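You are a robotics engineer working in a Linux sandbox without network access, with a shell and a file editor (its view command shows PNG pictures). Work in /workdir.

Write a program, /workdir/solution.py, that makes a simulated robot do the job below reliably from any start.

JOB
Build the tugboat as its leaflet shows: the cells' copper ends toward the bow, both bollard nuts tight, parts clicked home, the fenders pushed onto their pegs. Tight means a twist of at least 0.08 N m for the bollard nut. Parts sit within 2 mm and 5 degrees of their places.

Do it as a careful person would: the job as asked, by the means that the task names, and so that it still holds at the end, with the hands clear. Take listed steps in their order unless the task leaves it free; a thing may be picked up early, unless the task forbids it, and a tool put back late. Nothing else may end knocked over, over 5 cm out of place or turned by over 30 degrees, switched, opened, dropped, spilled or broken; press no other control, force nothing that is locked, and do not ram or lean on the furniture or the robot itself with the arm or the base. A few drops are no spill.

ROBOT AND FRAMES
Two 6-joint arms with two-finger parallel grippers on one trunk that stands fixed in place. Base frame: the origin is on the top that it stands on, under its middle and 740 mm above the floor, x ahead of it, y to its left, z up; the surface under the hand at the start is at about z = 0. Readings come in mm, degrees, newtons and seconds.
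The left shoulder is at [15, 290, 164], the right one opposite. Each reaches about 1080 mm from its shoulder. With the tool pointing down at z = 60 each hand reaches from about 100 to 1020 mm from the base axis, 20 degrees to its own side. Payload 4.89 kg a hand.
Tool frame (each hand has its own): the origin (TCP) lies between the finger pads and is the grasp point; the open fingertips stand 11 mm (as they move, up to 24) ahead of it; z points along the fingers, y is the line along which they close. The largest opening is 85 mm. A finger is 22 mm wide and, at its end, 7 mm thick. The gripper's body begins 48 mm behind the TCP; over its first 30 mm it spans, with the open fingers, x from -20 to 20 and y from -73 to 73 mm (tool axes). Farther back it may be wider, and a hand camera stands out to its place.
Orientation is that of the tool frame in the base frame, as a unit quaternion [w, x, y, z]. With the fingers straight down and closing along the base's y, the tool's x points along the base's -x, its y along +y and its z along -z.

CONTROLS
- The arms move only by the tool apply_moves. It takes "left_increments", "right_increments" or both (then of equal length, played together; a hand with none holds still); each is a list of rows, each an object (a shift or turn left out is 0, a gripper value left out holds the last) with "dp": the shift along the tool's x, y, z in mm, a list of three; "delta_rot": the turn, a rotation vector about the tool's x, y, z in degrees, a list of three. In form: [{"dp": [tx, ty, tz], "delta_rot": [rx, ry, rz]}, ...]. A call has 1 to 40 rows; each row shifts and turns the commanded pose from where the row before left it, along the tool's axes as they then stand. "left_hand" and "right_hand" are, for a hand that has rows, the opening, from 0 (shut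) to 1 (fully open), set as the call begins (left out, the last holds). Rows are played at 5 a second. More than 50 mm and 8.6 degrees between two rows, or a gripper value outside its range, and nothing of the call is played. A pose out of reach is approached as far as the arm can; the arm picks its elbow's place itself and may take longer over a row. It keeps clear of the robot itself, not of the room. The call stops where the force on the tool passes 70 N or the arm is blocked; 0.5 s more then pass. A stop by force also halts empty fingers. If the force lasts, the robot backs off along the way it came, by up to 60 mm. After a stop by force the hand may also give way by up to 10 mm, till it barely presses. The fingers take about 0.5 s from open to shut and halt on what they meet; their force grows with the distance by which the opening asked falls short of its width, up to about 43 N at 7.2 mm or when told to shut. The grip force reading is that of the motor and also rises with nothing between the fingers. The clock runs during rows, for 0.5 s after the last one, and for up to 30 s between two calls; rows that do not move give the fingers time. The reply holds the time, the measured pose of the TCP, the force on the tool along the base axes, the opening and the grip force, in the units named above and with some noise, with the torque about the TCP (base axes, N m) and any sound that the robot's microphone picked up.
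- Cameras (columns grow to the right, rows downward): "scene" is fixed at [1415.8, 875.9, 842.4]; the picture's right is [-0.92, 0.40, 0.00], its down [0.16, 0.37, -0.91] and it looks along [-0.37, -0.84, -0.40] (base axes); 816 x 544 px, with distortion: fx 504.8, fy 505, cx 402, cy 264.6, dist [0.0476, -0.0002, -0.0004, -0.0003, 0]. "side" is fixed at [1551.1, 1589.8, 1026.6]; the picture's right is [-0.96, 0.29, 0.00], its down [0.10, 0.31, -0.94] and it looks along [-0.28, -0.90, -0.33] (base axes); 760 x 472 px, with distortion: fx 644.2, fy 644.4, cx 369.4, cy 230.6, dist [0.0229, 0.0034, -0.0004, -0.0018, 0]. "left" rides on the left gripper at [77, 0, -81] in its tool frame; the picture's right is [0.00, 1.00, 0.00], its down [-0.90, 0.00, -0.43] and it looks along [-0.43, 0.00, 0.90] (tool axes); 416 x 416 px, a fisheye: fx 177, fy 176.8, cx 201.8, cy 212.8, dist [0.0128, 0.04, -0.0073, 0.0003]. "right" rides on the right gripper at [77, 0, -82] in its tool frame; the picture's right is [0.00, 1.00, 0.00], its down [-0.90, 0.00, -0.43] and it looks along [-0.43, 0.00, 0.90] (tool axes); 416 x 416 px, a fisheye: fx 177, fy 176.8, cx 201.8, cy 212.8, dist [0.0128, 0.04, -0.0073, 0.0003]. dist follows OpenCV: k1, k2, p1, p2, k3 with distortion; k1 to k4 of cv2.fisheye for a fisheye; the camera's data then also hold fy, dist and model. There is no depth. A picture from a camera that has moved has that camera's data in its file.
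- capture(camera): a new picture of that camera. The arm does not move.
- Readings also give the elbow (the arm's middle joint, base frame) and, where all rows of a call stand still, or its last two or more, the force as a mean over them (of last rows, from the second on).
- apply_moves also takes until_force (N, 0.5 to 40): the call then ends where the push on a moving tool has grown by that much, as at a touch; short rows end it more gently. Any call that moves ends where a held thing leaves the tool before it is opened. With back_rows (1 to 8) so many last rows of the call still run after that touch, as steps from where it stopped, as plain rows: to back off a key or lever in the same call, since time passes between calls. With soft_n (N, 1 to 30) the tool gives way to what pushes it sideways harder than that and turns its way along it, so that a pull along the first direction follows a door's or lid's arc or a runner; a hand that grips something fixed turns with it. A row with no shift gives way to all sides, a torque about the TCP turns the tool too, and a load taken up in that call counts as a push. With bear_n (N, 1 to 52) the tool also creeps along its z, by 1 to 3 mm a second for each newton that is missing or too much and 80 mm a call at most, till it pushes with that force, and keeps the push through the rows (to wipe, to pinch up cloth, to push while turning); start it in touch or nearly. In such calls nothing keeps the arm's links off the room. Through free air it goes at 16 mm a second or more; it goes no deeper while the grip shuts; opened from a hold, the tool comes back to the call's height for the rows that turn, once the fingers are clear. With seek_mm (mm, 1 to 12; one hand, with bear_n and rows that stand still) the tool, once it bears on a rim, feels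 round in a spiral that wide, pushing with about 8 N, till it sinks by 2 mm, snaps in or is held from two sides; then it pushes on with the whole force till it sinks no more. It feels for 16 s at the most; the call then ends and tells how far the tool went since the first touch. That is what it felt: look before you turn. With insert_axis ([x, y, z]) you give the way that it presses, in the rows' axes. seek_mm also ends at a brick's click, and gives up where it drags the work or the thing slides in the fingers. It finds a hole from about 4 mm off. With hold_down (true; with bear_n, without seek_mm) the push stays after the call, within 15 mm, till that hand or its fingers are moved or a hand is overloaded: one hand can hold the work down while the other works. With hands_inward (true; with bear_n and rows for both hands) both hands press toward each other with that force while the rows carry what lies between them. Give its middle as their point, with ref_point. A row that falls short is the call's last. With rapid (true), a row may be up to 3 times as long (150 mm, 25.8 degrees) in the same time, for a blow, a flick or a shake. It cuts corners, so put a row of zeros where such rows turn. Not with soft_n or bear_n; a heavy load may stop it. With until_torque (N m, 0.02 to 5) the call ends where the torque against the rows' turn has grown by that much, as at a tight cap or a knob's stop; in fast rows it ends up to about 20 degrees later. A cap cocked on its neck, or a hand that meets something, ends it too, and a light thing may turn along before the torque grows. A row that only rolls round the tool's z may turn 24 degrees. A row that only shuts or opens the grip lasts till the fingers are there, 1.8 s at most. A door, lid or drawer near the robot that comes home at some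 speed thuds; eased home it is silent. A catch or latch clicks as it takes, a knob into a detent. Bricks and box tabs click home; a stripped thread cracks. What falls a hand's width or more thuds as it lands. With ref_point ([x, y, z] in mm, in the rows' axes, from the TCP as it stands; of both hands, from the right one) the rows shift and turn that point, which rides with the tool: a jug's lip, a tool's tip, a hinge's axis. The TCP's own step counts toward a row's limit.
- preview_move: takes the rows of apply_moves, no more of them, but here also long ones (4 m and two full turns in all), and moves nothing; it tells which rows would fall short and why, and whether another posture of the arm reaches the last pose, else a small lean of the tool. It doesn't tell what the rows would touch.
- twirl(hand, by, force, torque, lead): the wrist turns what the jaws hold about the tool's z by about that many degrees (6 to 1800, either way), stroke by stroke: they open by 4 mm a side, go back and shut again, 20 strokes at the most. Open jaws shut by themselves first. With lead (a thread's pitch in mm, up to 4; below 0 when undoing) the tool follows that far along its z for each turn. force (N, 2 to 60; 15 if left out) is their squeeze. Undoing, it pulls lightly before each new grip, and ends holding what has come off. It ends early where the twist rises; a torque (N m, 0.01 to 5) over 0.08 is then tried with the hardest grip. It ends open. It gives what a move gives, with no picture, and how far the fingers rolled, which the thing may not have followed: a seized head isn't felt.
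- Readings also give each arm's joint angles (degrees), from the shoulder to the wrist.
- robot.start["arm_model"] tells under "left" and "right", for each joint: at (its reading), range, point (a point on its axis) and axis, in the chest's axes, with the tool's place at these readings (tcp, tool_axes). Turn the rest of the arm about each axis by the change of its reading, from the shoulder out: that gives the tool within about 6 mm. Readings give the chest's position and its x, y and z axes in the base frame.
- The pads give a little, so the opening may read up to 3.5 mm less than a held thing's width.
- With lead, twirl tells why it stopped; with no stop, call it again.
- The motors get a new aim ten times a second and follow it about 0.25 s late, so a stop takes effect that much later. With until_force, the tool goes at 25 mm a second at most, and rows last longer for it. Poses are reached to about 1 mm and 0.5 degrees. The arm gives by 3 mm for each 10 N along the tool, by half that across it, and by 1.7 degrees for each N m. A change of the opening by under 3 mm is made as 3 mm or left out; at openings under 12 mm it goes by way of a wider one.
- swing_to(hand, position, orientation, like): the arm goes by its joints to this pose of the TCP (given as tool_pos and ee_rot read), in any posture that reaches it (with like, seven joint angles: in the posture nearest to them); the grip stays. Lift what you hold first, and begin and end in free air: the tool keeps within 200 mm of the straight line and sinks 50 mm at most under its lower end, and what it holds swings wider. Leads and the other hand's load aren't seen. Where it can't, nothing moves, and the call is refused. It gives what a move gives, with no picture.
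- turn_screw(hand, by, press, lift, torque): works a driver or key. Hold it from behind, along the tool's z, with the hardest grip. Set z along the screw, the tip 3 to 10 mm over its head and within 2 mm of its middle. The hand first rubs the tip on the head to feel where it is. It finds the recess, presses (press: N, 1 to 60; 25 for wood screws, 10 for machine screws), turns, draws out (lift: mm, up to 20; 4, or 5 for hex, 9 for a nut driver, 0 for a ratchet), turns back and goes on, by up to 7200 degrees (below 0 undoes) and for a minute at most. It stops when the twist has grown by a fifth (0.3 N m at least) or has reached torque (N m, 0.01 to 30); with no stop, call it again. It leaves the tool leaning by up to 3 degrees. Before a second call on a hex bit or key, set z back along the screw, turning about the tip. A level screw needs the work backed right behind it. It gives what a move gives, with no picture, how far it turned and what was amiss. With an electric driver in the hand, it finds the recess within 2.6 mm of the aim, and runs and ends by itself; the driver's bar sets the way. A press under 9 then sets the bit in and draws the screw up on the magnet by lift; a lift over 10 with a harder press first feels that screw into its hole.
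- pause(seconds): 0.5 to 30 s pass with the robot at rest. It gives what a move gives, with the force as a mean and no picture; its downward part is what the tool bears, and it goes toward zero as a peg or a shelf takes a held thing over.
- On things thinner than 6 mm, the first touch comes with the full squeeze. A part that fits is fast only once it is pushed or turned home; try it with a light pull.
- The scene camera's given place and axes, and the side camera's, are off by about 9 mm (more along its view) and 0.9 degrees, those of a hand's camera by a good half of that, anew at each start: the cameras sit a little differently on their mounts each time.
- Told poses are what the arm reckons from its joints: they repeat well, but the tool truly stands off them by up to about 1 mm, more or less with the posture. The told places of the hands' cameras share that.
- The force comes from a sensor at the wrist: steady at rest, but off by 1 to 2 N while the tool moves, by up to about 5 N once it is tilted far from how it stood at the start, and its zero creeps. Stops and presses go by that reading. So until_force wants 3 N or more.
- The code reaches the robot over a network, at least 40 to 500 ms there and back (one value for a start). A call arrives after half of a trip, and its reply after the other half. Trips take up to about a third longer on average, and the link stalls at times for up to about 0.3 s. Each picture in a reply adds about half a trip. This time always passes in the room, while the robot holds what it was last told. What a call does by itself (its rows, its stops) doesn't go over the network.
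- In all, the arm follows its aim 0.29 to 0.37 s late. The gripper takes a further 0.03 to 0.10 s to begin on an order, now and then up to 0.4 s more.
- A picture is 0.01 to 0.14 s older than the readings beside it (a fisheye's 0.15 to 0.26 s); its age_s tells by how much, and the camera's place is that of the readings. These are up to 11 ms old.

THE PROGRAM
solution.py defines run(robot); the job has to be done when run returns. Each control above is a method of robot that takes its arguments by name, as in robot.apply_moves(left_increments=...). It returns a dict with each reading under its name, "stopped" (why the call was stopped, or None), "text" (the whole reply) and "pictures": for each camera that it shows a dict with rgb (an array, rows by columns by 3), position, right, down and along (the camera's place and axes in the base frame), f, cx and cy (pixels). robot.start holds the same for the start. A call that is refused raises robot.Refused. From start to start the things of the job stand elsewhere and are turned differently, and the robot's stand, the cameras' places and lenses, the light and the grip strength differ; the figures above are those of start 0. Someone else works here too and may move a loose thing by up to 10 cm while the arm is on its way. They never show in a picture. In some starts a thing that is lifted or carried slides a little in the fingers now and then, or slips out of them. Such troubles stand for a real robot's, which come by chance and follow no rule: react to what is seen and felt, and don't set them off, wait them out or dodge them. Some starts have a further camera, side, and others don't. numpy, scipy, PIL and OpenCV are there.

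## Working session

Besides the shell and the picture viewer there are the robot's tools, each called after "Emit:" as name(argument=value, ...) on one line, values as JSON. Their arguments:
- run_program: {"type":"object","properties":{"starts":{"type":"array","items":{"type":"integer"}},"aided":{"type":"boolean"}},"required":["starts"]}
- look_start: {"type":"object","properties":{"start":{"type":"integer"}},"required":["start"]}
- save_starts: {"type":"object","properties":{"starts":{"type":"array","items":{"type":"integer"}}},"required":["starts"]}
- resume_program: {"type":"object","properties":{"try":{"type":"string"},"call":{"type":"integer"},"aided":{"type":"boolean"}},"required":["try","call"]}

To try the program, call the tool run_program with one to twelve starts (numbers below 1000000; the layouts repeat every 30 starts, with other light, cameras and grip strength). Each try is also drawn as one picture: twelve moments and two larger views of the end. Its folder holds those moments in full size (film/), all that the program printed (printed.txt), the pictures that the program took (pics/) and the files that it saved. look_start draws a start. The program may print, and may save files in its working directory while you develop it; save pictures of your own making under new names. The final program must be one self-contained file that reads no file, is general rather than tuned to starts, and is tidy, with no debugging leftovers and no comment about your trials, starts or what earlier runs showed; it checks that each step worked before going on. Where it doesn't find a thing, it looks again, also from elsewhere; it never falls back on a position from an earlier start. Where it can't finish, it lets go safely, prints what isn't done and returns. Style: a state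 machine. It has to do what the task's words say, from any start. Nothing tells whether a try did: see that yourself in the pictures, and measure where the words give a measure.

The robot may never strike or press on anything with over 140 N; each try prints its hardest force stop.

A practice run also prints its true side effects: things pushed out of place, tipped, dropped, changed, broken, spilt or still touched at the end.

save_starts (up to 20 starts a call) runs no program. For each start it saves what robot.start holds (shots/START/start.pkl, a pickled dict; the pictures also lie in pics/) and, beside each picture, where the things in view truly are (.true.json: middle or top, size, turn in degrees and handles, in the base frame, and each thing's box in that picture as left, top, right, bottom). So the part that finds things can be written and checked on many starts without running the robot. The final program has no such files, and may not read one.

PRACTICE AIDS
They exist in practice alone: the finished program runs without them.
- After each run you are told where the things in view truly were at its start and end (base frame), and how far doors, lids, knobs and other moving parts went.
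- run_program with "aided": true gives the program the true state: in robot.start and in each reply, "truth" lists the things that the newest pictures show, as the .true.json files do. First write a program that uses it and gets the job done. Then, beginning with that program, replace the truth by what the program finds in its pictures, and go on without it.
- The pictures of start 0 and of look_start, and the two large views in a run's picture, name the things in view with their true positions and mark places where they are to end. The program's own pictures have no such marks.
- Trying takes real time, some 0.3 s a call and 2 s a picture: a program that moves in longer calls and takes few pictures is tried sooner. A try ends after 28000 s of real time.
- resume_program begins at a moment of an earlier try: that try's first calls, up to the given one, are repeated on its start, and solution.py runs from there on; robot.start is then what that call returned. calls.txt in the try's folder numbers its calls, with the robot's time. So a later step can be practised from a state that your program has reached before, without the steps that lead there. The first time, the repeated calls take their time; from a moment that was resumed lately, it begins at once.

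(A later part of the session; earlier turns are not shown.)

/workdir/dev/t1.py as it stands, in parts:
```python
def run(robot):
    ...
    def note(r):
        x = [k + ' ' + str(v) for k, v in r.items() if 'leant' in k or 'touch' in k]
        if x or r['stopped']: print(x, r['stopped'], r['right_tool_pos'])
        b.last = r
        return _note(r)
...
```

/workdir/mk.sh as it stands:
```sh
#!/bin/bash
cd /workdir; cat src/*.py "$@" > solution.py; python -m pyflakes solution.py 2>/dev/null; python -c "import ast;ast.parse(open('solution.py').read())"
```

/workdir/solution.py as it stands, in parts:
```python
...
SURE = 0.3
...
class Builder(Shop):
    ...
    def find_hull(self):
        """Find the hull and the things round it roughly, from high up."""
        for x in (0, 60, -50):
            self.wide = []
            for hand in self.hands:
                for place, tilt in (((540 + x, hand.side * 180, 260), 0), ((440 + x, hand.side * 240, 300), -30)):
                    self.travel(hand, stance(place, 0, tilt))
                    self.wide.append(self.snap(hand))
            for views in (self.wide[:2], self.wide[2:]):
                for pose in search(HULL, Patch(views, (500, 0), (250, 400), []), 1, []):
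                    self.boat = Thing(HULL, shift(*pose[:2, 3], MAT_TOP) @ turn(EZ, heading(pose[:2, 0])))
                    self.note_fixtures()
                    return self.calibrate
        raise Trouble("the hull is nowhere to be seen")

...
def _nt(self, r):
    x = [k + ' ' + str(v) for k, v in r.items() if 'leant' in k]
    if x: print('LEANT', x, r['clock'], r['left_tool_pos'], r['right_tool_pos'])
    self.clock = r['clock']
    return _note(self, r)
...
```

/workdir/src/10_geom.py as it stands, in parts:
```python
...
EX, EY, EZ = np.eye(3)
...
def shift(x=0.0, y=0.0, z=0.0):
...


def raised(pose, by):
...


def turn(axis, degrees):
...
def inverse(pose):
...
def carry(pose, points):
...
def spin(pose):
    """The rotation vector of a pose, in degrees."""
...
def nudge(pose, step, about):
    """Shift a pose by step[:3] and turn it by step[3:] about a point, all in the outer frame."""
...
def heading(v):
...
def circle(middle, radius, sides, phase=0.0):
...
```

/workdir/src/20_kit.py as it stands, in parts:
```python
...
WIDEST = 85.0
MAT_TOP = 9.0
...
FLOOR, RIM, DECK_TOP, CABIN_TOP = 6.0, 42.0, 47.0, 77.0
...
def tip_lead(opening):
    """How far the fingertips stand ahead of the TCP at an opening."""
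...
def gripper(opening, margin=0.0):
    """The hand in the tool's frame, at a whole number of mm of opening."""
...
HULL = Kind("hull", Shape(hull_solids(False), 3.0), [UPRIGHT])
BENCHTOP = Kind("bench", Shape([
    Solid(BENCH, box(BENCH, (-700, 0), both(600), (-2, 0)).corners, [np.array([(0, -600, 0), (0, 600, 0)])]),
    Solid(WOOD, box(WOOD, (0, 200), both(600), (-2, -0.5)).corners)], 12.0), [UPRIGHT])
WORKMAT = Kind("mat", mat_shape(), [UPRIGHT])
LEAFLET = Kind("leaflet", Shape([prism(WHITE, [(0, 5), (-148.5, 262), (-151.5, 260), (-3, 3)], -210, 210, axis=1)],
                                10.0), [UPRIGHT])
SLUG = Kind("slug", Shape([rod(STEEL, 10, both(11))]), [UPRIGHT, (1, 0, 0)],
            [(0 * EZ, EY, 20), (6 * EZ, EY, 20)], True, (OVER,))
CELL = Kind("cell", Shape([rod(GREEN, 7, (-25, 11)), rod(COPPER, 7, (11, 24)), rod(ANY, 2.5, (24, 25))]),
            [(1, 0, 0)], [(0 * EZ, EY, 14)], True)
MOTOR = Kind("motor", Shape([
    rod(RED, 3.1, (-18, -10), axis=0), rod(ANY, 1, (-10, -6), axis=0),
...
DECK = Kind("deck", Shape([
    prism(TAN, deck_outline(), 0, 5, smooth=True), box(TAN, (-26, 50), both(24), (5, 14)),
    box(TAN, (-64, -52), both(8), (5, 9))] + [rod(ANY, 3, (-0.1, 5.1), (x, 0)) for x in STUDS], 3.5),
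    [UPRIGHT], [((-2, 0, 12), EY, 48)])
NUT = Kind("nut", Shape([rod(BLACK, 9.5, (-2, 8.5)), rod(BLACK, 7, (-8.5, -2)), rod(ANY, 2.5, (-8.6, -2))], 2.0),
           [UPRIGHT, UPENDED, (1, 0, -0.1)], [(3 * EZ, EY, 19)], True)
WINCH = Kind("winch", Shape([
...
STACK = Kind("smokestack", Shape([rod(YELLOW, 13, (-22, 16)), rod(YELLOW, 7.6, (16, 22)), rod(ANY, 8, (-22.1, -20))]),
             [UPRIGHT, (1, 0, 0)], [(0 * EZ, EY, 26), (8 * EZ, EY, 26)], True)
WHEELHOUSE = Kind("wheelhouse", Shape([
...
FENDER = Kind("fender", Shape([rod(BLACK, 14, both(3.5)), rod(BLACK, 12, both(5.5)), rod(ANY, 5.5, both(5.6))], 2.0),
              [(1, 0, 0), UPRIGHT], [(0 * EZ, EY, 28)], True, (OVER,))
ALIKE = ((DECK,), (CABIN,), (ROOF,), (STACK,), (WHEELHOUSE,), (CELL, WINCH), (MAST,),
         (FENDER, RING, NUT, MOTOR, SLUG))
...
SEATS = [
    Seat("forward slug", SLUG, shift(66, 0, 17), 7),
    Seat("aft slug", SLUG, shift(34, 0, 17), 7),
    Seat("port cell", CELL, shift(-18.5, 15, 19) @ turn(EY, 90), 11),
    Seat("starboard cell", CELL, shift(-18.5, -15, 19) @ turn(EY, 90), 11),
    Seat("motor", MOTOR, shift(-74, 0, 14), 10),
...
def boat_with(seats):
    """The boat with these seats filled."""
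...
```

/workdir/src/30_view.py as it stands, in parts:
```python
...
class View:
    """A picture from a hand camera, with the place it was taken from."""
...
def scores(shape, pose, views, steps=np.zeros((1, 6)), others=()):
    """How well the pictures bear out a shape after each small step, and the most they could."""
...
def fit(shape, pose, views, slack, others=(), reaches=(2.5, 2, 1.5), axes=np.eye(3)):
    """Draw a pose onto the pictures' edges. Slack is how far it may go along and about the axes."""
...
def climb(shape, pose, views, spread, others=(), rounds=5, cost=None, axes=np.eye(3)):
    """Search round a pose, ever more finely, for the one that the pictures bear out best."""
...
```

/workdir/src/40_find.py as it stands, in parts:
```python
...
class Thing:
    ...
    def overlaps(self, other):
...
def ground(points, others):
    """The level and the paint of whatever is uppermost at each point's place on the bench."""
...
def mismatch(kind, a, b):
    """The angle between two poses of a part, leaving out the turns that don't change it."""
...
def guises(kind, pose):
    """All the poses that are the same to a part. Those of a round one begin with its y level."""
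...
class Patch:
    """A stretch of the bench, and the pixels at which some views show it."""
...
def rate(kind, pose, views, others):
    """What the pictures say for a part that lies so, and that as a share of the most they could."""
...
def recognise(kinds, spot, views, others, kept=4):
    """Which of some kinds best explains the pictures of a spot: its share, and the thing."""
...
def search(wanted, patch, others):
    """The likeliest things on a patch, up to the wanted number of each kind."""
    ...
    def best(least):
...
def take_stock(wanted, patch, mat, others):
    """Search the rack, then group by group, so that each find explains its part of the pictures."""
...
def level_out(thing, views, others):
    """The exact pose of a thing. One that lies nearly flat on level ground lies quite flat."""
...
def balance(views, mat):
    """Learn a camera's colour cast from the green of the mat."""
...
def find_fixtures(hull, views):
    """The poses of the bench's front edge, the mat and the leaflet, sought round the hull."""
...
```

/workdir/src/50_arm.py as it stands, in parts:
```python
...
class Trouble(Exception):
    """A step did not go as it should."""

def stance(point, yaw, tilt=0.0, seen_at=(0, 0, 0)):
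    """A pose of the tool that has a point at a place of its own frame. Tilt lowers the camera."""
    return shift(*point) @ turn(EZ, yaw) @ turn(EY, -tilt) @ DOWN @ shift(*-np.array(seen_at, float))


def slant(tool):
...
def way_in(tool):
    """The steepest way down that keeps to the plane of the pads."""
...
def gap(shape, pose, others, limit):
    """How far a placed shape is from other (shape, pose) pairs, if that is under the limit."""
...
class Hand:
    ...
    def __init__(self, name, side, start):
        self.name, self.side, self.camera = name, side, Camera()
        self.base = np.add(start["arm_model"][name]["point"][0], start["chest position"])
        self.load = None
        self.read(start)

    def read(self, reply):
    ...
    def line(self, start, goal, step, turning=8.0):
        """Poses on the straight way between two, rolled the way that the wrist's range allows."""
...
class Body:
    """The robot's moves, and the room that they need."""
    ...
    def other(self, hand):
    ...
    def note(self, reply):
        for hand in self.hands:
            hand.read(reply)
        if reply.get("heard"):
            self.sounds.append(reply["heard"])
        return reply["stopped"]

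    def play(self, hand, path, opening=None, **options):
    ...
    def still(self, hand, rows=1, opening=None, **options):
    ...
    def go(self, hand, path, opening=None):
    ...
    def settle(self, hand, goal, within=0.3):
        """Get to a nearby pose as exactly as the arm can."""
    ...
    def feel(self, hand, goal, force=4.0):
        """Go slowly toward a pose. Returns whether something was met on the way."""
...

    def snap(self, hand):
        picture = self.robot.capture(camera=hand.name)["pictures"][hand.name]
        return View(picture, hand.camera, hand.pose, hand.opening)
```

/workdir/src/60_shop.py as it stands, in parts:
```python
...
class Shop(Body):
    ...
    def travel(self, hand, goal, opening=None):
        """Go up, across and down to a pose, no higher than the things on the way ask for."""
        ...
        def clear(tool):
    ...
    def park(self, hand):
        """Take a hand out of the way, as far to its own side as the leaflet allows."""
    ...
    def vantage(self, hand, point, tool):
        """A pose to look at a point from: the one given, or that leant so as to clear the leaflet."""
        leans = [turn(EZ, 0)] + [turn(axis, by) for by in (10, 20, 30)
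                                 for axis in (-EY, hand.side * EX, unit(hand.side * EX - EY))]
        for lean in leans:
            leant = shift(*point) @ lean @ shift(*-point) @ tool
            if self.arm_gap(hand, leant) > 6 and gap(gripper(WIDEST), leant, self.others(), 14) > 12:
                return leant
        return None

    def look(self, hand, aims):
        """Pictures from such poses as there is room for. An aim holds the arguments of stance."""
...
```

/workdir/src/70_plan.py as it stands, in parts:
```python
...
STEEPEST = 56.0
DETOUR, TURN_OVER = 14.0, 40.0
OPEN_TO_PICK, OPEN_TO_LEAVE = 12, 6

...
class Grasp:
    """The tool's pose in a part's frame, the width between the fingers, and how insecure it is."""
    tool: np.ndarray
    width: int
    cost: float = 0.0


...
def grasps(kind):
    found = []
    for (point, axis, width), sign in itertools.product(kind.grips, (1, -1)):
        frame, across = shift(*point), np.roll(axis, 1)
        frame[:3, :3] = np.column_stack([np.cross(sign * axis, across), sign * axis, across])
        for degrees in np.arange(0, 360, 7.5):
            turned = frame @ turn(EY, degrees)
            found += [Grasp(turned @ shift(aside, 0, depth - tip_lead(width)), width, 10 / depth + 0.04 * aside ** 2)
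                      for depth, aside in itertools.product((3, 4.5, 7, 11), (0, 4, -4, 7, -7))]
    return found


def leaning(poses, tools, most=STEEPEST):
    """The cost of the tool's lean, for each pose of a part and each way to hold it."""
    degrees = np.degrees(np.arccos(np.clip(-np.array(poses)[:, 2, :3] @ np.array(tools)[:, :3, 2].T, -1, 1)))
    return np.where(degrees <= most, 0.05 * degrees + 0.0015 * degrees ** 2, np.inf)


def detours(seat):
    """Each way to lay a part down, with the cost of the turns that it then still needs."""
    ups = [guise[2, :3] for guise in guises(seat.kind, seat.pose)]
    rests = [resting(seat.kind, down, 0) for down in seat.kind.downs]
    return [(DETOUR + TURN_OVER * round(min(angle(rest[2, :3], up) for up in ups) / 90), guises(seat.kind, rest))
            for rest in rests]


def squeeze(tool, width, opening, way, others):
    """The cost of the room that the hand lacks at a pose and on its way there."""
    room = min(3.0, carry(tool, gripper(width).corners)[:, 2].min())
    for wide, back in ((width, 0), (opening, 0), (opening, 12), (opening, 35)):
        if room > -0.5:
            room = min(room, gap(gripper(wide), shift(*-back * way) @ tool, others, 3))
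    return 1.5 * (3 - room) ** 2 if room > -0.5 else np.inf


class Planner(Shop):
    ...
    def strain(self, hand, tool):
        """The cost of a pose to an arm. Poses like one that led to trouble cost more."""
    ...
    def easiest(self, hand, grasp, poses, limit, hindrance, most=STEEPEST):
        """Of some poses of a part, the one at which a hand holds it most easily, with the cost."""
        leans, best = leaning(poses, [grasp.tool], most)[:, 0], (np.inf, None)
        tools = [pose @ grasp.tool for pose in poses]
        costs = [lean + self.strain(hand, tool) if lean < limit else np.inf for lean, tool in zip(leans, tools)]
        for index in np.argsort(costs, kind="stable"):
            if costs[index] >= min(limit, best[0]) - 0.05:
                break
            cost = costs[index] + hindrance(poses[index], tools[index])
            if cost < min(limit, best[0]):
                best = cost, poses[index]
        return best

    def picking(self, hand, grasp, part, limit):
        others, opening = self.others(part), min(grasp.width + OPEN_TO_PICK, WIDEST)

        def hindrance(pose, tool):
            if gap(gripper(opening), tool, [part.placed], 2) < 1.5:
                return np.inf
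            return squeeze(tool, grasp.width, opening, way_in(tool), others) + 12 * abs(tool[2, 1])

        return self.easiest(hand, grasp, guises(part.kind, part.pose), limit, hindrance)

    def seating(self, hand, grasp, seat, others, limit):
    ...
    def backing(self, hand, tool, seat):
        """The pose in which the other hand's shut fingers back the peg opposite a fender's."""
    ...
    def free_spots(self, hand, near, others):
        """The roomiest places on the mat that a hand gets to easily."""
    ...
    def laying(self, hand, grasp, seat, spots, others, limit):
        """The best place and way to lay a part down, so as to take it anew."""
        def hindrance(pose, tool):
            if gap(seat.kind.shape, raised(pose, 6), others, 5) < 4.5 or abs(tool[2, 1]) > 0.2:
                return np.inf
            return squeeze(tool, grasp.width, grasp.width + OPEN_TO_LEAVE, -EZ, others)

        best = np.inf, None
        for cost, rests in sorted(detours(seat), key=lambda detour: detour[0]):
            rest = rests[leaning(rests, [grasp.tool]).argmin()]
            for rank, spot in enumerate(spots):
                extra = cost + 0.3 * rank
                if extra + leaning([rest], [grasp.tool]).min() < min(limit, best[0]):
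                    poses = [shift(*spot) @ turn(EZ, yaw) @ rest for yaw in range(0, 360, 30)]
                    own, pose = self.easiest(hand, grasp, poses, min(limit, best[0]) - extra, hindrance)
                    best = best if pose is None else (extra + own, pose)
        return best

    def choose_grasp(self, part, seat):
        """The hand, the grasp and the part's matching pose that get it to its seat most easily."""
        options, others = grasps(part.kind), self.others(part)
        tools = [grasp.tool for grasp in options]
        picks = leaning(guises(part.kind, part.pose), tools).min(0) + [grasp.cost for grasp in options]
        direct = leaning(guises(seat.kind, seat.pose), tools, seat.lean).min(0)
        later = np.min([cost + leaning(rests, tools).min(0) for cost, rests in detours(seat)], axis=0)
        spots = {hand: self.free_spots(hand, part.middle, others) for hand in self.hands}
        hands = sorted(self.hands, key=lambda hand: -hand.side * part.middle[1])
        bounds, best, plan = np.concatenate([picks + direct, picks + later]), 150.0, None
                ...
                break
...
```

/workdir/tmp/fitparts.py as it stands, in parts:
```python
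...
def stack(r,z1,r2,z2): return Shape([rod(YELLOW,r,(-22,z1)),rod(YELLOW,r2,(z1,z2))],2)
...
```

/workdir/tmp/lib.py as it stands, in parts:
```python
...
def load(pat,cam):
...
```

View /workdir/tmp/a.png

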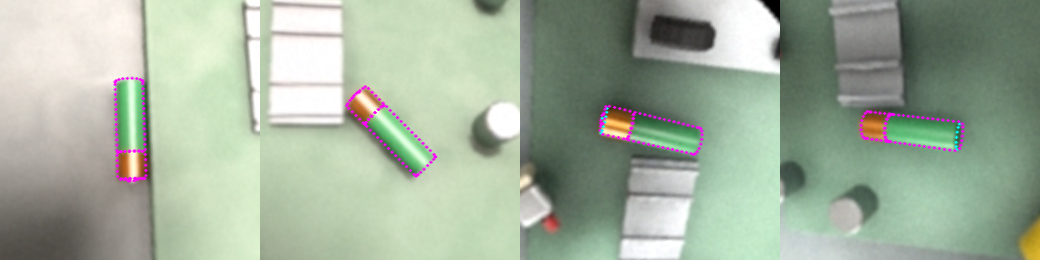

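```bash
cd /workdir && python - <<'E'
def sub(f,a,b):
    s=open(f).read(); assert s.count(a)==1,(f,a,s.count(a)); open(f,'w').write(s.replace(a,b))
k='src/20_kit.py'
sub(k,"[(0 * EZ, EY, 20), (6 * EZ, EY, 20)]","[(0 * EZ, EY, 20), (6 * EZ, EY, 20), (0 * EZ, EZ, 22)]")
sub(k,"[(0 * EZ, EY, 14)], True)\nMOTOR","[(0 * EZ, EY, 14), (0 * EZ, EZ, 50)], True)\nMOTOR")
sub(k,"[(3 * EZ, EY, 19)]","[(3 * EZ, EY, 19), (0 * EZ, EZ, 17)]")
sub(k,"(8 * EZ, EY, 26)]","(8 * EZ, EY, 26), (0 * EZ, EZ, 44)]")
sub(k,"[(0 * EZ, EY, 14)], True)\nFENDER","[(0 * EZ, EY, 14), (-5.5 * EZ, EZ, 55)], True)\nFENDER")
p='src/70_plan.py'
sub(p,"OPEN_TO_PICK, OPEN_TO_LEAVE = 12, 6","OPEN_TO_LEAVE = 6")
sub(p,'''    """The tool's pose in a part's frame, the width between the fingers, and how insecure it is."""
    tool: np.ndarray
    width: int
''','''    """The tool's pose in a part's frame, the fingers' width on it and before, and its riskiness."""
    tool: np.ndarray
    width: int
    opening: int
''')
sub(p,'''        for degrees in np.arange(0, 360, 7.5):
            turned = frame @ turn(EY, degrees)
            found += [Grasp(turned @ shift(aside, 0, depth - tip_lead(width)), width, 10 / depth + 0.04 * aside ** 2)
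                      for depth, aside in itertools.product((3, 4.5, 7, 11), (0, 4, -4, 7, -7))]
''','''        by_ends = kind.round and axis is EZ
        for degrees in np.arange(0, 15 if by_ends else 360, 7.5):
            turned = frame @ turn(EY, degrees)
            for depth, aside, spare in itertools.product((3, 4.5, 7, 11), (0, 4, -4, 7, -7), (12, 6)):
                cost = 10 / depth + 0.04 * aside ** 2 + 0.5 * (12 - spare) + 3 * by_ends
                found.append(Grasp(turned @ shift(aside, 0, depth - tip_lead(width)), width, width + spare, cost))
''')
sub(p,"        others, opening = self.others(part), min(grasp.width + OPEN_TO_PICK, WIDEST)\n","        others = self.others(part)\n")
sub(p,"gap(gripper(opening), tool, [part.placed], 2)","gap(gripper(grasp.opening), tool, [part.placed], 2)")
sub(p,"squeeze(tool, grasp.width, opening, way_in(tool), others)","squeeze(tool, grasp.width, grasp.opening, way_in(tool), others)")
a='src/50_arm.py'
sub(a,'''        self.load = None
''','''        self.load, self.grasp = None, None
''')
sub(a,'''        return reply["stopped"]
''','''        for hand in self.hands:
            if hand.load and ("left the tool" in (reply["stopped"] or "") or hand.opening < hand.grasp.width - 5):
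                raise Slipped(f"the {hand.load.kind.name} slipped out of the fingers")
        return reply["stopped"]
''')
sub(a,'''def stance(''','''class Slipped(Trouble):
    """A hand has lost what it held."""


def stance(''')
sub(a,'''    def snap(self''','''    def bear(self, hand, way, force, rows=7, **options):
        """Push a way with a force."""
        axis = np.round(way @ hand.pose[:3, :3], 4).tolist()
        return self.still(hand, rows, bear_n=force, insert_axis=axis, **options)

    def snap(self''')
s='src/60_shop.py'
sub(s,'''        for lean in leans:
            leant = shift(*point) @ lean @ shift(*-point) @ tool
''','''        for height, lean in itertools.product((0, 30, 70), leans):
            leant = shift(*point + height * EZ) @ lean @ shift(*-point) @ tool
''')
sub(s,"the one given, or that leant so as to clear the leaflet","the one given, or that leant or raised to where there is room")
E
cat > src/80_states.py <<'E'

# ---------------------------------------------------------------------------------------------
# The state machine
# ---------------------------------------------------------------------------------------------

MOST_SETBACKS = 12
HARDEST_PUSH = 48.0
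NUT_PITCH, NUT_TORQUE = 1.5, 0.14


class Builder(Planner):
    """Each state is a method that does one step, checks it and returns the next state."""

    def __init__(self, robot):
        super().__init__(robot)
        self.done = 0
        self.setbacks = self.surveys = self.presses = 0
        self.hand = self.part = self.fitted = self.doubted = self.attempt = None
        self.last_seen = None
        self.wide = []

    @property
    def seat(self):
        return SEATS[self.done]

    @property
    def way(self):
        return self.boat.pose[:3, :3] @ self.seat.way

    @property
    def wanted(self):
        return Counter(seat.kind for seat in SEATS[self.done:])

    def handy(self, point):
        """The hand that gets over a point more easily."""
        return min(self.hands, key=lambda hand: self.strain(hand, stance(point + 55 * EZ, 0))
                   + 0.3 * (hand is not self.hand))

    def close_ups(self, point, back, yaws=(-80, 0, 80)):
        hand = self.hand = self.handy(point)
        yaws = sorted(yaws, reverse=bool(heading(-hand.pose[:2, 0]) > 0))
        views = self.look(hand, [(point, yaw, 15 * (abs(yaw) > 45), (35, 0, back)) for yaw in yaws])
        if len(views) < 2:
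            raise Trouble("there is no room to look")
        return views

    def track_boat(self, views, others):
        """Bring the boat's pose up to date."""
        shape = self.boat.kind.shape
        for reach in (1, 6, 35):
            pose = climb(shape, self.boat.pose, views, reach * np.array([1, 1, 0, 0, 0, 0.6]), others, 3 + reach // 6)
            pose = fit(shape, pose, views, (1, 1, 0.02, 0.01, 0.01, 1), others)
            total, most = scores(shape, pose, views, others=others)
            if total[0] > 0.4 * most:
                self.boat.pose = pose
                return
        raise Trouble("the boat is not where it was")

    def seated_tool(self, back=0.0):
        """Where the tool is when the part in it stands so far short of its seat."""
        return shift(*-back * self.way) @ self.boat.pose @ self.fitted @ self.hand.grasp.tool

    def shortfall(self):
        return float((self.seated_tool() - self.hand.pose)[:3, 3] @ self.way)

    def let_go(self, hand):
        """Open the fingers a little and draw them up and away."""
        load, hand.load = hand.load, None
        self.still(hand, 2, hand.grasp.width + OPEN_TO_LEAVE)
        part = Thing(load.kind, hand.pose @ load.pose)
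        self.go(hand, hand.line(hand.pose, raised(hand.pose, 30), 10))
        return part

    # Getting to know the bench

    def wake(self):
        for hand in self.hands:
            self.go(hand, hand.line(hand.pose, raised(hand.pose, max(340 - hand.pose[2, 3], 1)), 45))
        for hand in sorted(self.hands, key=lambda hand: -hand.side * hand.pose[1, 3]):
            self.travel(hand, stance((500, hand.side * 240, 340), 0), WIDEST)
        return self.find_hull

    def find_hull(self):
        """Find the hull and the things round it roughly, from high up."""
        for x in (0, 60, -50):
            self.wide = []
            for hand in self.hands:
                for place, tilt in (((540 + x, hand.side * 180, 260), 0), ((440 + x, hand.side * 240, 300), -30)):
                    self.travel(hand, stance(place, 0, tilt))
                    self.wide.append(self.snap(hand))
            for views in (self.wide[:2], self.wide[2:]):
                for hull in search({HULL: 1}, Patch(views, (500, 0), (250, 400), []), []):
                    self.boat = Thing(HULL, shift(*hull.pose[:2, 3], MAT_TOP) @ turn(EZ, heading(hull.pose[:2, 0])))
                    self.note_fixtures()
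                    return self.calibrate
        raise Trouble("the hull is nowhere to be seen")

    def note_fixtures(self):
        for hand in self.hands:
            balance([view for view in self.wide if view.camera is hand.camera], shift(*self.boat.pose[:3, 3] + 62 * EX))
        found = find_fixtures(self.boat.pose, self.wide)[1:]
        self.fixtures = {kind: Thing(kind, pose) for kind, (_, pose) in zip((WORKMAT, BENCHTOP, LEAFLET), found)}

    def calibrate(self):
        """Learn how each camera sits on its hand, from views all round the hull."""
        for hand in self.hands:
            point = self.boat.pose[:3, 3] + 30 * EZ
            views = self.look(hand, [(point, -hand.side * yaw, tilt, seen_at) for yaw, tilt, seen_at in (
                (-80, 0, (30, 0, 85)), (0, 20, (10, 30, 95)), (0, -20, (50, -40, 105)), (90, 0, (0, 0, 80)),
                (80, 10, (80, 40, 95)), (130, -20, (20, -30, 90)), (170, 15, (60, 0, 110)))])
            if len(views) < 4:
                raise Trouble("there is no room to look at the hull")
            self.boat.pose = calibrate(HULL.shape, self.boat.pose, views)
            if rate(HULL, self.boat.pose, views, [])[1] < 0.5:
                raise Trouble("the views of the hull do not agree")
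            self.wide += views[-1:]
        self.note_fixtures()
        self.wide = []
        return self.survey

    def survey(self):
        """Look the whole bench over for the parts still wanted, each time from other places."""
        mat, views = self.fixtures[WORKMAT].pose, []
        yaw, height, out = ((0, 130, 0), (70, 120, 40), (-70, 150, 80))[self.surveys % 3]
        self.surveys += 1
        for hand in sorted(self.hands, key=lambda hand: abs(hand.pose[1, 3])):
            views += self.look(hand, [((mat[0, 3] + dx * way, mat[1, 3] + hand.side * dy, 0), yaw, 0, (77, 0, height))
                                      for dy, way in ((100, 1), (240, -1), (370 + out, 1)) for dx in (-125, 0, 125)])
        others = self.others(*self.loose)
        patch = Patch(views, mat[:2, 3] + (10, 0), (200 + out, 480 + out), others)
        self.loose = take_stock(self.wanted, patch, mat, others)
        return self.choose

    # Taking a part

    def choose(self):
        if self.done == len(SEATS):
            return self.finish
        parts = [thing for thing in self.loose if thing.kind is self.seat.kind]
        if not parts:
            self.setbacks += 2
            return self.survey
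        self.part = min(parts, key=lambda part: self.strain(self.handy(part.middle), stance(part.middle, 0)))
        return self.examine

    def examine(self):
        """Look at the part closely, to see what it is and how it lies."""
        part, others = self.part, self.others(self.part)
        views = self.close_ups(part.middle, 45 + 0.7 * part.kind.shape.radius)
        rivals = [kind for group in ALIKE if part.kind in group for kind in group if self.wanted[kind]]
        share, self.part = recognise(rivals, part.middle * (1, 1, 0), views, others, 6)
        self.loose.remove(part)
        if share < SURE:
            self.last_seen = part.middle
            return self.hunt
        self.part.pose = level_out(self.part, views, others)
        self.loose = [thing for thing in self.loose if not thing.overlaps(self.part)] + [self.part]
        return self.pick if self.part.kind is self.seat.kind else self.choose

    def hunt(self):
        """Seek a part round the place where it was last seen."""
        self.setbacks += 1
        hand, others = self.handy(self.last_seen), self.others()
        views = self.look(hand, [((self.last_seen[0] + dx, self.last_seen[1] + dy, 0), 0, 0, (77, 0, 135))
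                                 for dx, dy in ((-65, -65), (65, -65), (65, 65), (-65, 65))])
        found = search({self.seat.kind: 1}, Patch(views, self.last_seen[:2], (150, 150), others, 200), others)
        self.loose += found
        if not found:
            return self.choose
        self.part = found[0]
        return self.examine

    def pick(self):
        part, others = self.part, self.others(self.part)
        self.hand, grasp, part.pose = hand, _, _ = self.choose_grasp(part, self.seat)
        shape, tool = part.kind.shape, part.pose @ grasp.tool
        self.attempt = hand, tool
        way = way_in(tool)
        above = carry(part.pose, shape.corners)[:, 2].max() + 10 - carry(tool, gripper(grasp.opening).corners)[:, 2].min()
        self.park(self.other(hand))
        self.travel(hand, shift(*way * above / way[2]) @ tool, grasp.opening)

        view = self.snap(hand)
        pose = fit(shape, part.pose, [view], (1, 1, 0.02, 0.01, 0.01, 1.5), others)
        checked = self.doubted is not None and np.linalg.norm(self.doubted - part.middle) < 2
        if rate(part.kind, pose, [view], others)[1] > SURE:
            part.pose, tool = pose, pose @ grasp.tool
        elif not checked:
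            self.doubted = part.middle
            return self.examine

        self.settle(hand, shift(*way * (above - 5) / way[2]) @ tool, 0.6)
        if self.feel(hand, tool, 6) and np.linalg.norm((hand.pose - tool)[:3, 3]) > 3:
            raise Trouble(f"the fingers met something over the {part.kind.name}")
        self.settle(hand, tool, 0.6)
        self.still(hand, 2, 0)
        if not -4 < hand.opening - grasp.width < 2:
            self.still(hand, 2, grasp.opening)
            raise Trouble(f"the fingers did not close well on the {part.kind.name}")
        held = inverse(grasp.tool)
        middle = carry(held, shape.middle)
        miss = inverse(hand.pose) @ tool
        step = np.r_[carry(miss, middle) - middle, spin(miss)] * (1, 0, 1, 0, 1, 0)
        self.hold(hand, Thing(part.kind, nudge(held, step, middle)), grasp)
        self.loose.remove(part)
        self.go(hand, hand.line(hand.pose, raised(hand.pose, 25), 8))
        return self.route

    def hold(self, hand, load, grasp):
        hand.load, hand.grasp = load, Grasp(inverse(load.pose), grasp.width, grasp.opening)

    def route(self):
        """Take the part to its seat if the hand can set it there as it holds it."""
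        cost, pose = self.seating(self.hand, self.hand.grasp, self.seat, self.others(), DETOUR + 2 * TURN_OVER)
        if pose is None or self.place_to_lay(cost)[1] is not None:
            return self.lay_down
        self.fitted = inverse(self.boat.pose) @ pose
        return self.align

    def place_to_lay(self, limit):
        hand, others = self.hand, self.others()
        return self.laying(hand, hand.grasp, self.seat, self.free_spots(hand, hand.pose[:3, 3], others), others, limit)

    def lay_down(self):
        """Set the part on the mat, turned toward the way that it has to stand."""
        hand, (_, pose) = self.hand, self.place_to_lay(np.inf)
        if pose is None:
            raise Trouble(f"no room to lay the {hand.load.kind.name} down")
        self.setbacks += 1
        tool = pose @ hand.grasp.tool
        self.attempt = hand, tool
        self.travel(hand, raised(tool, 20))
        self.feel(hand, raised(tool, -1.5), 3.5)
        self.part = self.let_go(hand)
        self.loose.append(self.part)
        return self.examine

    # Seating it

    def align(self):
        """Bring the part over its seat, and see how it lies in the fingers and how the boat stands."""
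        hand, seat, views = self.hand, self.seat, []
        aside = 110 * self.boat.pose[:3, 1] * np.sign(self.boat.pose[0, 1]) * (seat.kind is DECK)
        for offset in (aside + 45 * EZ, 0 * EZ):
            self.travel(hand, shift(*offset) @ self.seated_tool(seat.entry + 8))
            view = self.snap(hand)
            shape, before, axes = seat.kind.shape, view.tool @ hand.load.pose, view.tool[:3, :3]
            pose = climb(shape, before, [view], (0.2, 0, 1.5, 0, 2, 0), self.others(), 4, axes=axes)
            pose = fit(shape, pose, [view], (0.15, 0.1, 1, 0.2, 1.5, 0.2), self.others(), axes=axes)
            view.carried.append((shape, pose))
            self.hold(hand, Thing(seat.kind, inverse(view.tool) @ pose), hand.grasp)
            if np.linalg.norm(np.diff([carry(p, shape.middle) for p in (before, pose)], axis=0)) > 3:
                return self.lay_down
            views.append(view)
            self.track_boat(views, self.others(self.boat))
        return self.insert

    def insert(self):
        hand, seat = self.hand, self.seat
        if seat.kind is FENDER:
            helper, (_, pose) = self.other(hand), self.backing(hand, self.seated_tool(), seat)
            if pose is None:
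                raise Trouble("the other hand can't back the boat")
            self.travel(helper, shift(*8 * self.way) @ pose, 0)
            self.settle(helper, pose, 0.6)
        self.settle(hand, self.seated_tool(seat.entry + 3))
        self.feel(hand, self.seated_tool(-3))
        self.sounds.clear()
        self.bear(hand, self.way, 5 if seat.kind is NUT else 12)
        if self.shortfall() > seat.entry - 2:
            self.bear(hand, self.way, 8 if seat.kind is NUT else 20, seek_mm=4)
        if seat.kind is NUT:
            return self.start_nut
        self.bear(hand, self.way, 30)
        if seat.kind is FENDER:
            self.bear(hand, self.way, HARDEST_PUSH)
        self.let_go(hand)
        if seat.kind is FENDER:
            self.go(helper, helper.line(helper.pose, shift(*10 * self.way) @ helper.pose, 5))
        self.presses = 0
        return self.check

    def twirl(self, hand, degrees, torque):
        return self.note(self.robot.twirl(hand=hand.name, by=degrees, force=15, torque=torque, lead=NUT_PITCH))

    def start_nut(self):
        if self.shortfall() > self.seat.entry - 2:
            raise Trouble("the nut does not go onto its stud")
        self.hand.load = None
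        self.twirl(self.hand, 450, 0.05)
        return self.tighten

    def tighten(self):
        """One hand holds the deck down at the far end while the other screws the nut tight."""
        nut = (self.boat.pose @ self.seat.pose)[:3, 3]
        side = np.sign(nut[1] - self.boat.pose[1, 3])
        hand = next(hand for hand in self.hands if hand.side == side)
        helper = self.other(hand)
        if hand is not self.hand:
            grip = stance(self.hand.pose[:3, 3], 0)
            self.park(helper)
            self.travel(hand, raised(grip, 25), 32)
            self.settle(hand, grip)
        self.hand = hand
        place = carry(self.boat.pose, (-79 if self.seat.pose[0, 3] > 0 else 68, 0, DECK_TOP))
        rest = stance(place, 90 * side, 12, (11, 0, tip_lead(0)))
        self.travel(helper, raised(rest, 10), 0)
        self.feel(helper, raised(rest, -4))
        self.bear(helper, -EZ, 10, hold_down=True)
        for _ in range(4):
            stopped = self.twirl(hand, 1080, NUT_TORQUE)
            if stopped:
                break
        self.go(hand, hand.line(hand.pose, raised(hand.pose, 30), 10))
        self.go(helper, helper.line(helper.pose, raised(helper.pose, 30), 10))
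        if "torque" not in (stopped or ""):
            raise Trouble("the nut did not get tight")
        return self.check

    def check(self):
        """See whether the part is home."""
        seat = self.seat
        shape, place = seat.kind.shape, self.boat.pose @ seat.pose
        yaw = heading(-self.hand.pose[:2, 0])
        views = self.close_ups(carry(place, shape.middle), 50 + 0.4 * shape.radius, (-70, 70))
        self.track_boat(views, self.others(self.boat) + [(shape, place)])
        place, others = self.boat.pose @ self.fitted, self.others()
        pose = climb(shape, place, views, (1.5, 1.5, 3, 4, 4, 4), others)
        pose = fit(shape, pose, views, (1, 1, 1, 2, 2, 2), others)
        off = carry(pose, shape.middle) - carry(place, shape.middle)
        self.report = off @ self.boat.pose[:3, :3], mismatch(seat.kind, pose, place), rate(seat.kind, pose, views, others)[1]
        if np.linalg.norm(off) > 1.5 and self.presses < 1 and seat.kind not in (NUT, FENDER):
            return self.press
        self.done += 1
        self.boat.kind = boat_with(SEATS[:self.done])
        self.setbacks, self.shunned = 0, []
        return self.choose

    def press(self):
        """Push the part home with the shut fingertips."""
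        hand, seat = self.hand, self.seat
        self.presses += 1
        place = self.boat.pose @ seat.pose
        top = np.append(carry(place, seat.kind.shape.middle)[:2], carry(place, seat.kind.shape.corners)[:, 2].max())
        tool = stance(top, 90 * -hand.side, 0, (0, 0, tip_lead(0)))
        self.travel(hand, raised(tool, seat.entry + 5), 0)
        self.feel(hand, raised(tool, -6))
        self.bear(hand, -EZ, HARDEST_PUSH, 10)
        self.go(hand, hand.line(hand.pose, raised(hand.pose, 35), 8))
        return self.check

    def finish(self):
        for hand in self.hands:
            self.park(hand)
        return None


def run(robot):
    builder = Builder(robot)
    state = builder.wake
    while state:
        state = state()
E
cat > dev/hook.py <<'E'

import pickle, time, inspect, os, sys
np.set_printoptions(suppress=True, precision=1, linewidth=200)
_n = [0]; _calls = [0]; _B = [None]; _state = ['']; _truth = {}
KN = {k.name: k for k in [k for g in ALIKE for k in g] + [WORKMAT, BENCHTOP, LEAFLET]}
_tr = open('trace.txt', 'w', buffering=1)
def log(*a): print(*a, file=_tr)
def _dump(self):
    return dict(boat=self.boat and self.boat.pose, fix={k.name: t.pose for k, t in self.fixtures.items()}, loose=[(t.kind.name, t.pose) for t in self.loose], done=self.done, fitted=self.fitted,
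                cams={h.name: (h.camera.mount, h.camera.cast) for h in self.hands}, surveys=self.surveys)
def _s(self, hand):
    r = self.robot.capture(camera=hand.name); p = r["pictures"][hand.name]; _calls[0] += 1
    q = dict(p); q['tool'] = (hand.pose[:3, 3], hand.pose[:3, :3]); q['width'] = hand.opening; q['truth'] = r.get('truth')
    if q['truth']: _truth['now'] = q['truth']
    q['state'] = dict(_dump(self), mount=hand.camera.mount, cast=hand.camera.cast, load=hand.load and (hand.load.kind.name, hand.load.pose))
    pickle.dump(q, open(f'v{_n[0]:03d}_{hand.name[0]}_{_state[0]}.pkl', 'wb')); _n[0] += 1
    v = View(p, hand.camera, hand.pose, hand.opening); v.truth = q['truth']; return v
Body.snap = _s
_note = Body.note
def _nt(self, r):
    _calls[0] += 1
    x = [k + ' ' + str(v) for k, v in r.items() if 'leant' in k]
    if x: log('   LEANT', x, r['clock'], r['left_tool_pos'], r['right_tool_pos']); print('LEANT', _state[0], r['clock'])
    self.clock = r['clock']
    try: return _note(self, r)
    finally:
        fs = [f for f in inspect.stack(0)[1:5] if f.function in ('feel', 'bear', 'twirl', 'still')]
        extra = {k: v for k, v in r.items() if not k.startswith(('left', 'right', 'chest', 'text', 'clock', 'stopped', 'pictures', 'truth'))}
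        if fs or r['stopped'] or extra:
            f = fs[-1] if fs else None; h = f.frame.f_locals['hand'] if f else self.hand or self.left
            what = (f.function + str(f.frame.f_locals.get('force', '')) + ('seek' if 'seek_mm' in f.frame.f_locals.get('options', {}) else '')) if f else 'go'
            e = ''
            if _state[0] in ('insert', 'start_nut', 'tighten') and h is self.hand and h.grasp: e = f'err {(h.pose - self.seated_tool())[:3, 3] @ self.boat.pose[:3, :3]}'
            else: e = f'at {h.pose[:3, 3]}'
            log(f"    {what} {h.name[0]} {e} F{h.force} w{h.opening}", (r['stopped'] or '')[:150].replace('the force on the tool changed by as much as was asked; the commanded pose now lies on the row', 'TOUCH|').split('|')[0].replace('stopped in row', 'row'), extra or '')
Body.note = _nt
def _true(kind, at):
    c = [t for t in _truth.get('now', []) if t['name'].endswith(kind.name)]
    return min(c, key=lambda t: np.linalg.norm(t['centre'] - at)) if c else None
def _wrap(name, f):
    def g(self):
        _state[0] = name; t0 = time.process_time(); v0 = _n[0]; done = self.done
        if name == 'choose': pickle.dump(dict(_dump(self), model=self.model), open(f'c{_calls[0]:04d}_{self.done}.st', 'wb'))
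        try: nxt = f(self)
        except Exception as e:
            log(f'  {name} TROUBLE {e!r} t{getattr(self, "clock", 0):.0f} v{v0}'); print(f'#{done} {name}: {e}'); raise
        info = ''
        if name == 'choose':
            if self.done < len(SEATS): log(f'== {self.done} {self.seat.name} call {_calls[0]} t{getattr(self, "clock", 0):.0f}')
            return nxt
        if name in ('examine', 'hunt') and self.part:
            t = _true(self.part.kind, self.part.middle)
            info = f'{self.part.kind.name} {self.part.middle} up {self.part.pose[2, :3].round(2).tolist()}' + (f" dtrue {t['centre'] - self.part.middle}" if t else '')
        if name in ('pick', 'align') and self.hand.load:
            h = self.hand; m = h.load.middle; t = _true(h.load.kind, carry(h.pose, m))
            info = f'{h.name[0]} tilt {slant(h.pose):.0f} yaw {heading(-h.pose[:2, 0]):.0f} load {m} ry {spin(h.load.pose).round(0)}'
            if name == 'align': info += f' boat {self.boat.pose[:2, 3]} {heading(self.boat.pose[:2, 0]):.1f}' + (f" dtrue {(t['centre'] - carry(h.pose, m)) @ h.pose[:3, :3]}" if t else '')
        if name == 'check':
            s = SEATS[done]; t = _true(s.kind, (self.boat.pose @ s.pose)[:3, 3]); o, a, r = self.report
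            info = f'off {o} ang {a:.1f} share {r:.2f}' + (f" true {carry(inverse(self.boat.pose), t['centre']) - carry(s.pose, s.kind.shape.middle)}" if t else '')
        log(f'  {name}>{nxt and nxt.__name__} v{v0} cpu{time.process_time() - t0:.0f} {info}')
        return nxt
    g.__name__ = name
    return g
for _k, _f in list(vars(Builder).items()):
    if inspect.isfunction(_f) and list(inspect.signature(_f).parameters) == ['self'] and _k not in ('shortfall', 'note_fixtures'): setattr(Builder, _k, _wrap(_k, _f))
_init = Builder.__init__
def _i(self, robot):
    st = None
    if os.path.exists('/workdir/dev/resume.txt') and robot.start['clock'] > 5:
        f = open('/workdir/dev/resume.txt').read().strip(); st = pickle.load(open(f, 'rb')); robot.start['arm_model'] = st['model']
        _calls[0] = int(os.path.basename(f)[1:5])
    _init(self, robot); self.model = robot.start['arm_model']
    if st:
        self.done, self.surveys = st['done'], st['surveys']; self.boat = Thing(boat_with(SEATS[:self.done]), st['boat'])
        self.fixtures = {KN[k]: Thing(KN[k], x) for k, x in st['fix'].items()}; self.loose = [Thing(KN[k], x) for k, x in st['loose']]
        for h in self.hands: h.camera.mount, h.camera.cast = st['cams'][h.name]
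        self.wake = self.choose
Builder.__init__ = _i
E
./mk.sh dev/hook.py; export OMP_NUM_THREADS=1 OPENBLAS_NUM_THREADS=1; timeout 550 python tmp/plan.py 010_start{6,15} | grep -E "cell|nut|winch|mast|start"
```

```text
010_start6 hull [ 458. -109.] leaf [ 334. -101.]
port cell | r w50 c7.2 pick 1.3 t0 g4 lay 14.3 t0 g54 | r w14 c2.2 pick 0.3 t0 g53 seat 0.7 t0 g79 [8s]
oard cell | r w14 c2.2 pick 0.3 t0 g32 seat 0.7 t0 g99 [1s]
bow nut | l w19 c3.3 pick 0.2 t4 g99 lay 94.4 t0 g99 | l w19 c3.3 pick 0.4 t0 g99 lay 94.4 t0 g99 | l w19 c3.3 pick 0.4 t0 g99 lay 94.4 t0 g99 | l w19 c3.3 pick 0.4 t0 g99 lay 94.4 t0 g99 [141s]
stern nut | l w19 c3.3 pick 0.4 t0 g99 lay 94.4 t0 g67 | l w19 c3.3 pick 0.4 t0 g67 lay 94.4 t0 g67 | l w19 c3.3 pick 0.4 t0 g67 lay 94.4 t0 g67 | l w19 c3.3 pick 0.4 t0 g67 lay 94.4 t0 g67 [114s]
winch | l w30 c3.3 pick 5.1 t18 g87 lay 54.2 t4 g99 | l w30 c3.3 pick 16.8 t42 g99 lay 22.1 t52 g99 | r w30 c1.4 pick 0.2 t0 g48 seat 0.0 t0 g99 [12s]
mast | l w55 c7.2 pick 0.4 t0 g99 lay 54.3 t0 g99 | l w14 c5.3 pick 4.8 t37 g99 seat 7.0 t52 g99 [16s]
010_start15 hull [408. -59.] leaf [ 267. -107.]
port cell | l w50 c5.9 pick 1.5 t0 g25 lay 15.2 t0 g67 | l w14 c2.2 pick 1.2 t0 g66 seat 1.0 t0 g97 [18s]
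oard cell | l w14 c4.2 pick 1.8 t0 g13 lay 15.2 t0 g54 | l w14 c2.2 pick 1.2 t0 g50 seat 1.0 t0 g99 [12s]
bow nut | l w19 c3.3 pick 0.4 t0 g99 lay 94.4 t0 g99 | l w19 c3.3 pick 0.4 t0 g99 lay 94.4 t0 g99 | l w19 c3.3 pick 0.4 t0 g99 lay 94.4 t0 g99 | l w19 c3.3 pick 0.4 t0 g99 lay 94.4 t0 g99 [97s]
stern nut | l w19 c3.3 pick 0.4 t0 g99 lay 94.7 t0 g99 | l w19 c3.3 pick 0.4 t0 g99 lay 94.4 t0 g99 | l w19 c3.3 pick 0.4 t0 g99 lay 94.4 t0 g99 | l w19 c3.3 pick 0.4 t0 g99 lay 94.4 t0 g99 [114s]
winch | l w20 c1.4 pick 5.3 t45 g99 lay 60.1 t45 g79 | l w20 c5.3 pick 14.6 t37 g99 lay 29.7 t52 g54 | r w30 c1.4 pick 0.2 t0 g22 seat 0.0 t0 g52 [35s]
mast | l w14 c5.3 pick 6.5 t45 g99 seat 5.3 t45 g99 [2s]
```

```bash
cd /workdir && python - <<'E'
def sub(f,a,b):
    s=open(f).read(); assert s.count(a)==1,(f,a,s.count(a)); open(f,'w').write(s.replace(a,b))
k='src/20_kit.py'
sub(k,"[(3 * EZ, EY, 19), (0 * EZ, EZ, 17)]","[(3 * EZ, EY, 19), (0.5 * EZ, EY, 19), (0 * EZ, EZ, 17)]")
p='src/70_plan.py'
sub(p,'''def detours(seat):''','''def lowest(poses, options):
    """How high the lowest fingertip corner stands, for each pose of a part and each grasp."""
    tips = np.array([[(x, y * (grasp.width / 2 + 4), tip_lead(grasp.width), 1) for x in (-11, 11) for y in (-1, 1)]
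                     for grasp in options])
    return np.einsum("pi,gij,gkj->pgk", np.array(poses)[:, 2], [grasp.tool for grasp in options], tips, optimize=True).min(2)


def lack(room):
    """The cost of having so little room."""
    return np.where(room > -0.5, 1.5 * np.maximum(3 - room, 0) ** 2, np.inf)


def fall(rests, options):
    """From how high a part has to be let go for the fingers to keep off the mat, and the cost."""
    height = np.maximum(3 - lowest(rests, options), 0)
    return height, np.where(height < 7.5, height, np.inf) + leaning(rests, options)


def detours(seat):''')
sub(p,'''def leaning(poses, tools, most=STEEPEST):
    """The cost of the tool's lean, for each pose of a part and each way to hold it."""
    degrees = np.degrees(np.arccos(np.clip(-np.array(poses)[:, 2, :3] @ np.array(tools)[:, :3, 2].T, -1, 1)))
''','''def leaning(poses, options, most=STEEPEST):
    """The cost of the tool's lean, for each pose of a part and each grasp."""
    upward = np.array(poses)[:, 2, :3] @ np.array([grasp.tool[:3, 2] for grasp in options]).T
    degrees = np.degrees(np.arccos(np.clip(-upward, -1, 1)))
''')
sub(p,"    return 1.5 * (3 - room) ** 2 if room > -0.5 else np.inf\n","    return float(lack(room))\n")
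sub(p,"leaning(poses, [grasp.tool], most)","leaning(poses, [grasp], most)")
sub(p,'''            rest = rests[leaning(rests, [grasp.tool]).argmin()]
            for rank, spot in enumerate(spots):
                extra = cost + 0.3 * rank
                if extra + leaning([rest], [grasp.tool]).min() < min(limit, best[0]):
''','''            heights, costs = (column[:, 0] for column in fall(rests, [grasp]))
            rest = raised(rests[costs.argmin()], heights[costs.argmin()])
            for rank, spot in enumerate(spots):
                extra = cost + heights[costs.argmin()] + 0.3 * rank
                if cost + costs.min() + 0.3 * rank < min(limit, best[0]):
''')
sub(p,'''        tools = [grasp.tool for grasp in options]
        picks = leaning(guises(part.kind, part.pose), tools).min(0) + [grasp.cost for grasp in options]
        direct = leaning(guises(seat.kind, seat.pose), tools, seat.lean).min(0)
        later = np.min([cost + leaning(rests, tools).min(0) for cost, rests in detours(seat)], axis=0)
''','''        poses, floor = guises(part.kind, part.pose), carry(part.pose, part.kind.shape.corners)[:, 2].min()
        floor = min(floor, ground(part.middle + np.insert(circle((0, 0), 12, 8), 2, 0, axis=1), others)[0].min())
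        picks = (leaning(poses, options) + lack(lowest(poses, options) - floor)).min(0) + [g.cost for g in options]
        direct = leaning(guises(seat.kind, seat.pose), options, seat.lean).min(0)
        later = np.min([cost + fall(rests, options)[1].min(0) for cost, rests in detours(seat)], axis=0)
''')
E
./mk.sh dev/hook.py; export OMP_NUM_THREADS=1 OPENBLAS_NUM_THREADS=1; timeout 550 python tmp/plan.py 010_start{6,15} | grep -E "cell|nut|winch|mast|start"
```

```text
010_start6 hull [ 458. -109.] leaf [ 334. -101.]
port cell | r w50 c7.2 pick 1.3 t0 g4 lay 14.4 t0 g50 | r w14 c2.2 pick 0.0 t0 g53 seat 0.7 t0 g79 [4s]
oard cell | r w14 c2.2 pick 0.3 t0 g32 seat 0.7 t0 g99 [0s]
bow nut | l w19 c4.0 pick 7.8 t56 g99 lay 62.1 t36 g99 | l w19 c2.9 pick 3.3 t32 g99 lay 20.9 t52 g99 | l w19 c1.4 pick 0.0 t0 g99 seat 0.1 t0 g99 [10s]
stern nut | l w19 c4.0 pick 11.7 t45 g99 lay 67.1 t51 g91 | l w19 c3.3 pick 8.2 t41 g8 lay 20.8 t45 g15 | r w19 c1.4 pick 0.3 t0 g69 seat 0.0 t0 g99 [3s]
winch | l w30 c5.3 pick 16.7 t50 g62 lay 24.5 t45 g60 | r w30 c1.4 pick 0.2 t0 g49 seat 0.0 t0 g99 [1s]
mast | l w55 c7.2 pick 0.4 t0 g99 lay 54.4 t0 g99 | l w14 c5.3 pick 5.6 t45 g97 seat 5.5 t45 g99 [3s]
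010_start15 hull [408. -59.] leaf [ 267. -107.]
port cell | l w50 c5.9 pick 1.5 t0 g25 lay 15.3 t0 g67 | l w14 c2.2 pick 0.9 t0 g66 seat 1.0 t0 g97 [9s]
oard cell | l w14 c4.2 pick 1.8 t0 g13 lay 15.3 t0 g54 | l w14 c2.2 pick 0.9 t0 g50 seat 1.0 t0 g99 [6s]
bow nut | l w19 c4.0 pick 11.7 t45 g99 lay 67.1 t51 g99 | l w19 c2.9 pick 4.3 t39 g94 lay 19.4 t45 g99 | l w19 c1.4 pick 0.0 t0 g98 seat 0.0 t0 g99 [13s]
stern nut | l w19 c4.0 pick 11.7 t45 g99 lay 67.4 t51 g72 | l w19 c4.0 pick 3.9 t32 g99 lay 21.1 t52 g99 | r w19 c1.4 pick 0.2 t0 g22 seat 0.0 t0 g45 [3s]
winch | l w20 c2.1 pick 5.3 t45 g99 lay 59.3 t45 g99 | l w20 c4.0 pick 4.0 t38 g82 lay 25.9 t52 g53 | r w30 c1.4 pick 0.2 t0 g23 seat 0.0 t0 g52 [1s]
mast | l w14 c5.3 pick 5.1 t37 g99 seat 6.8 t52 g99 [0s]
```

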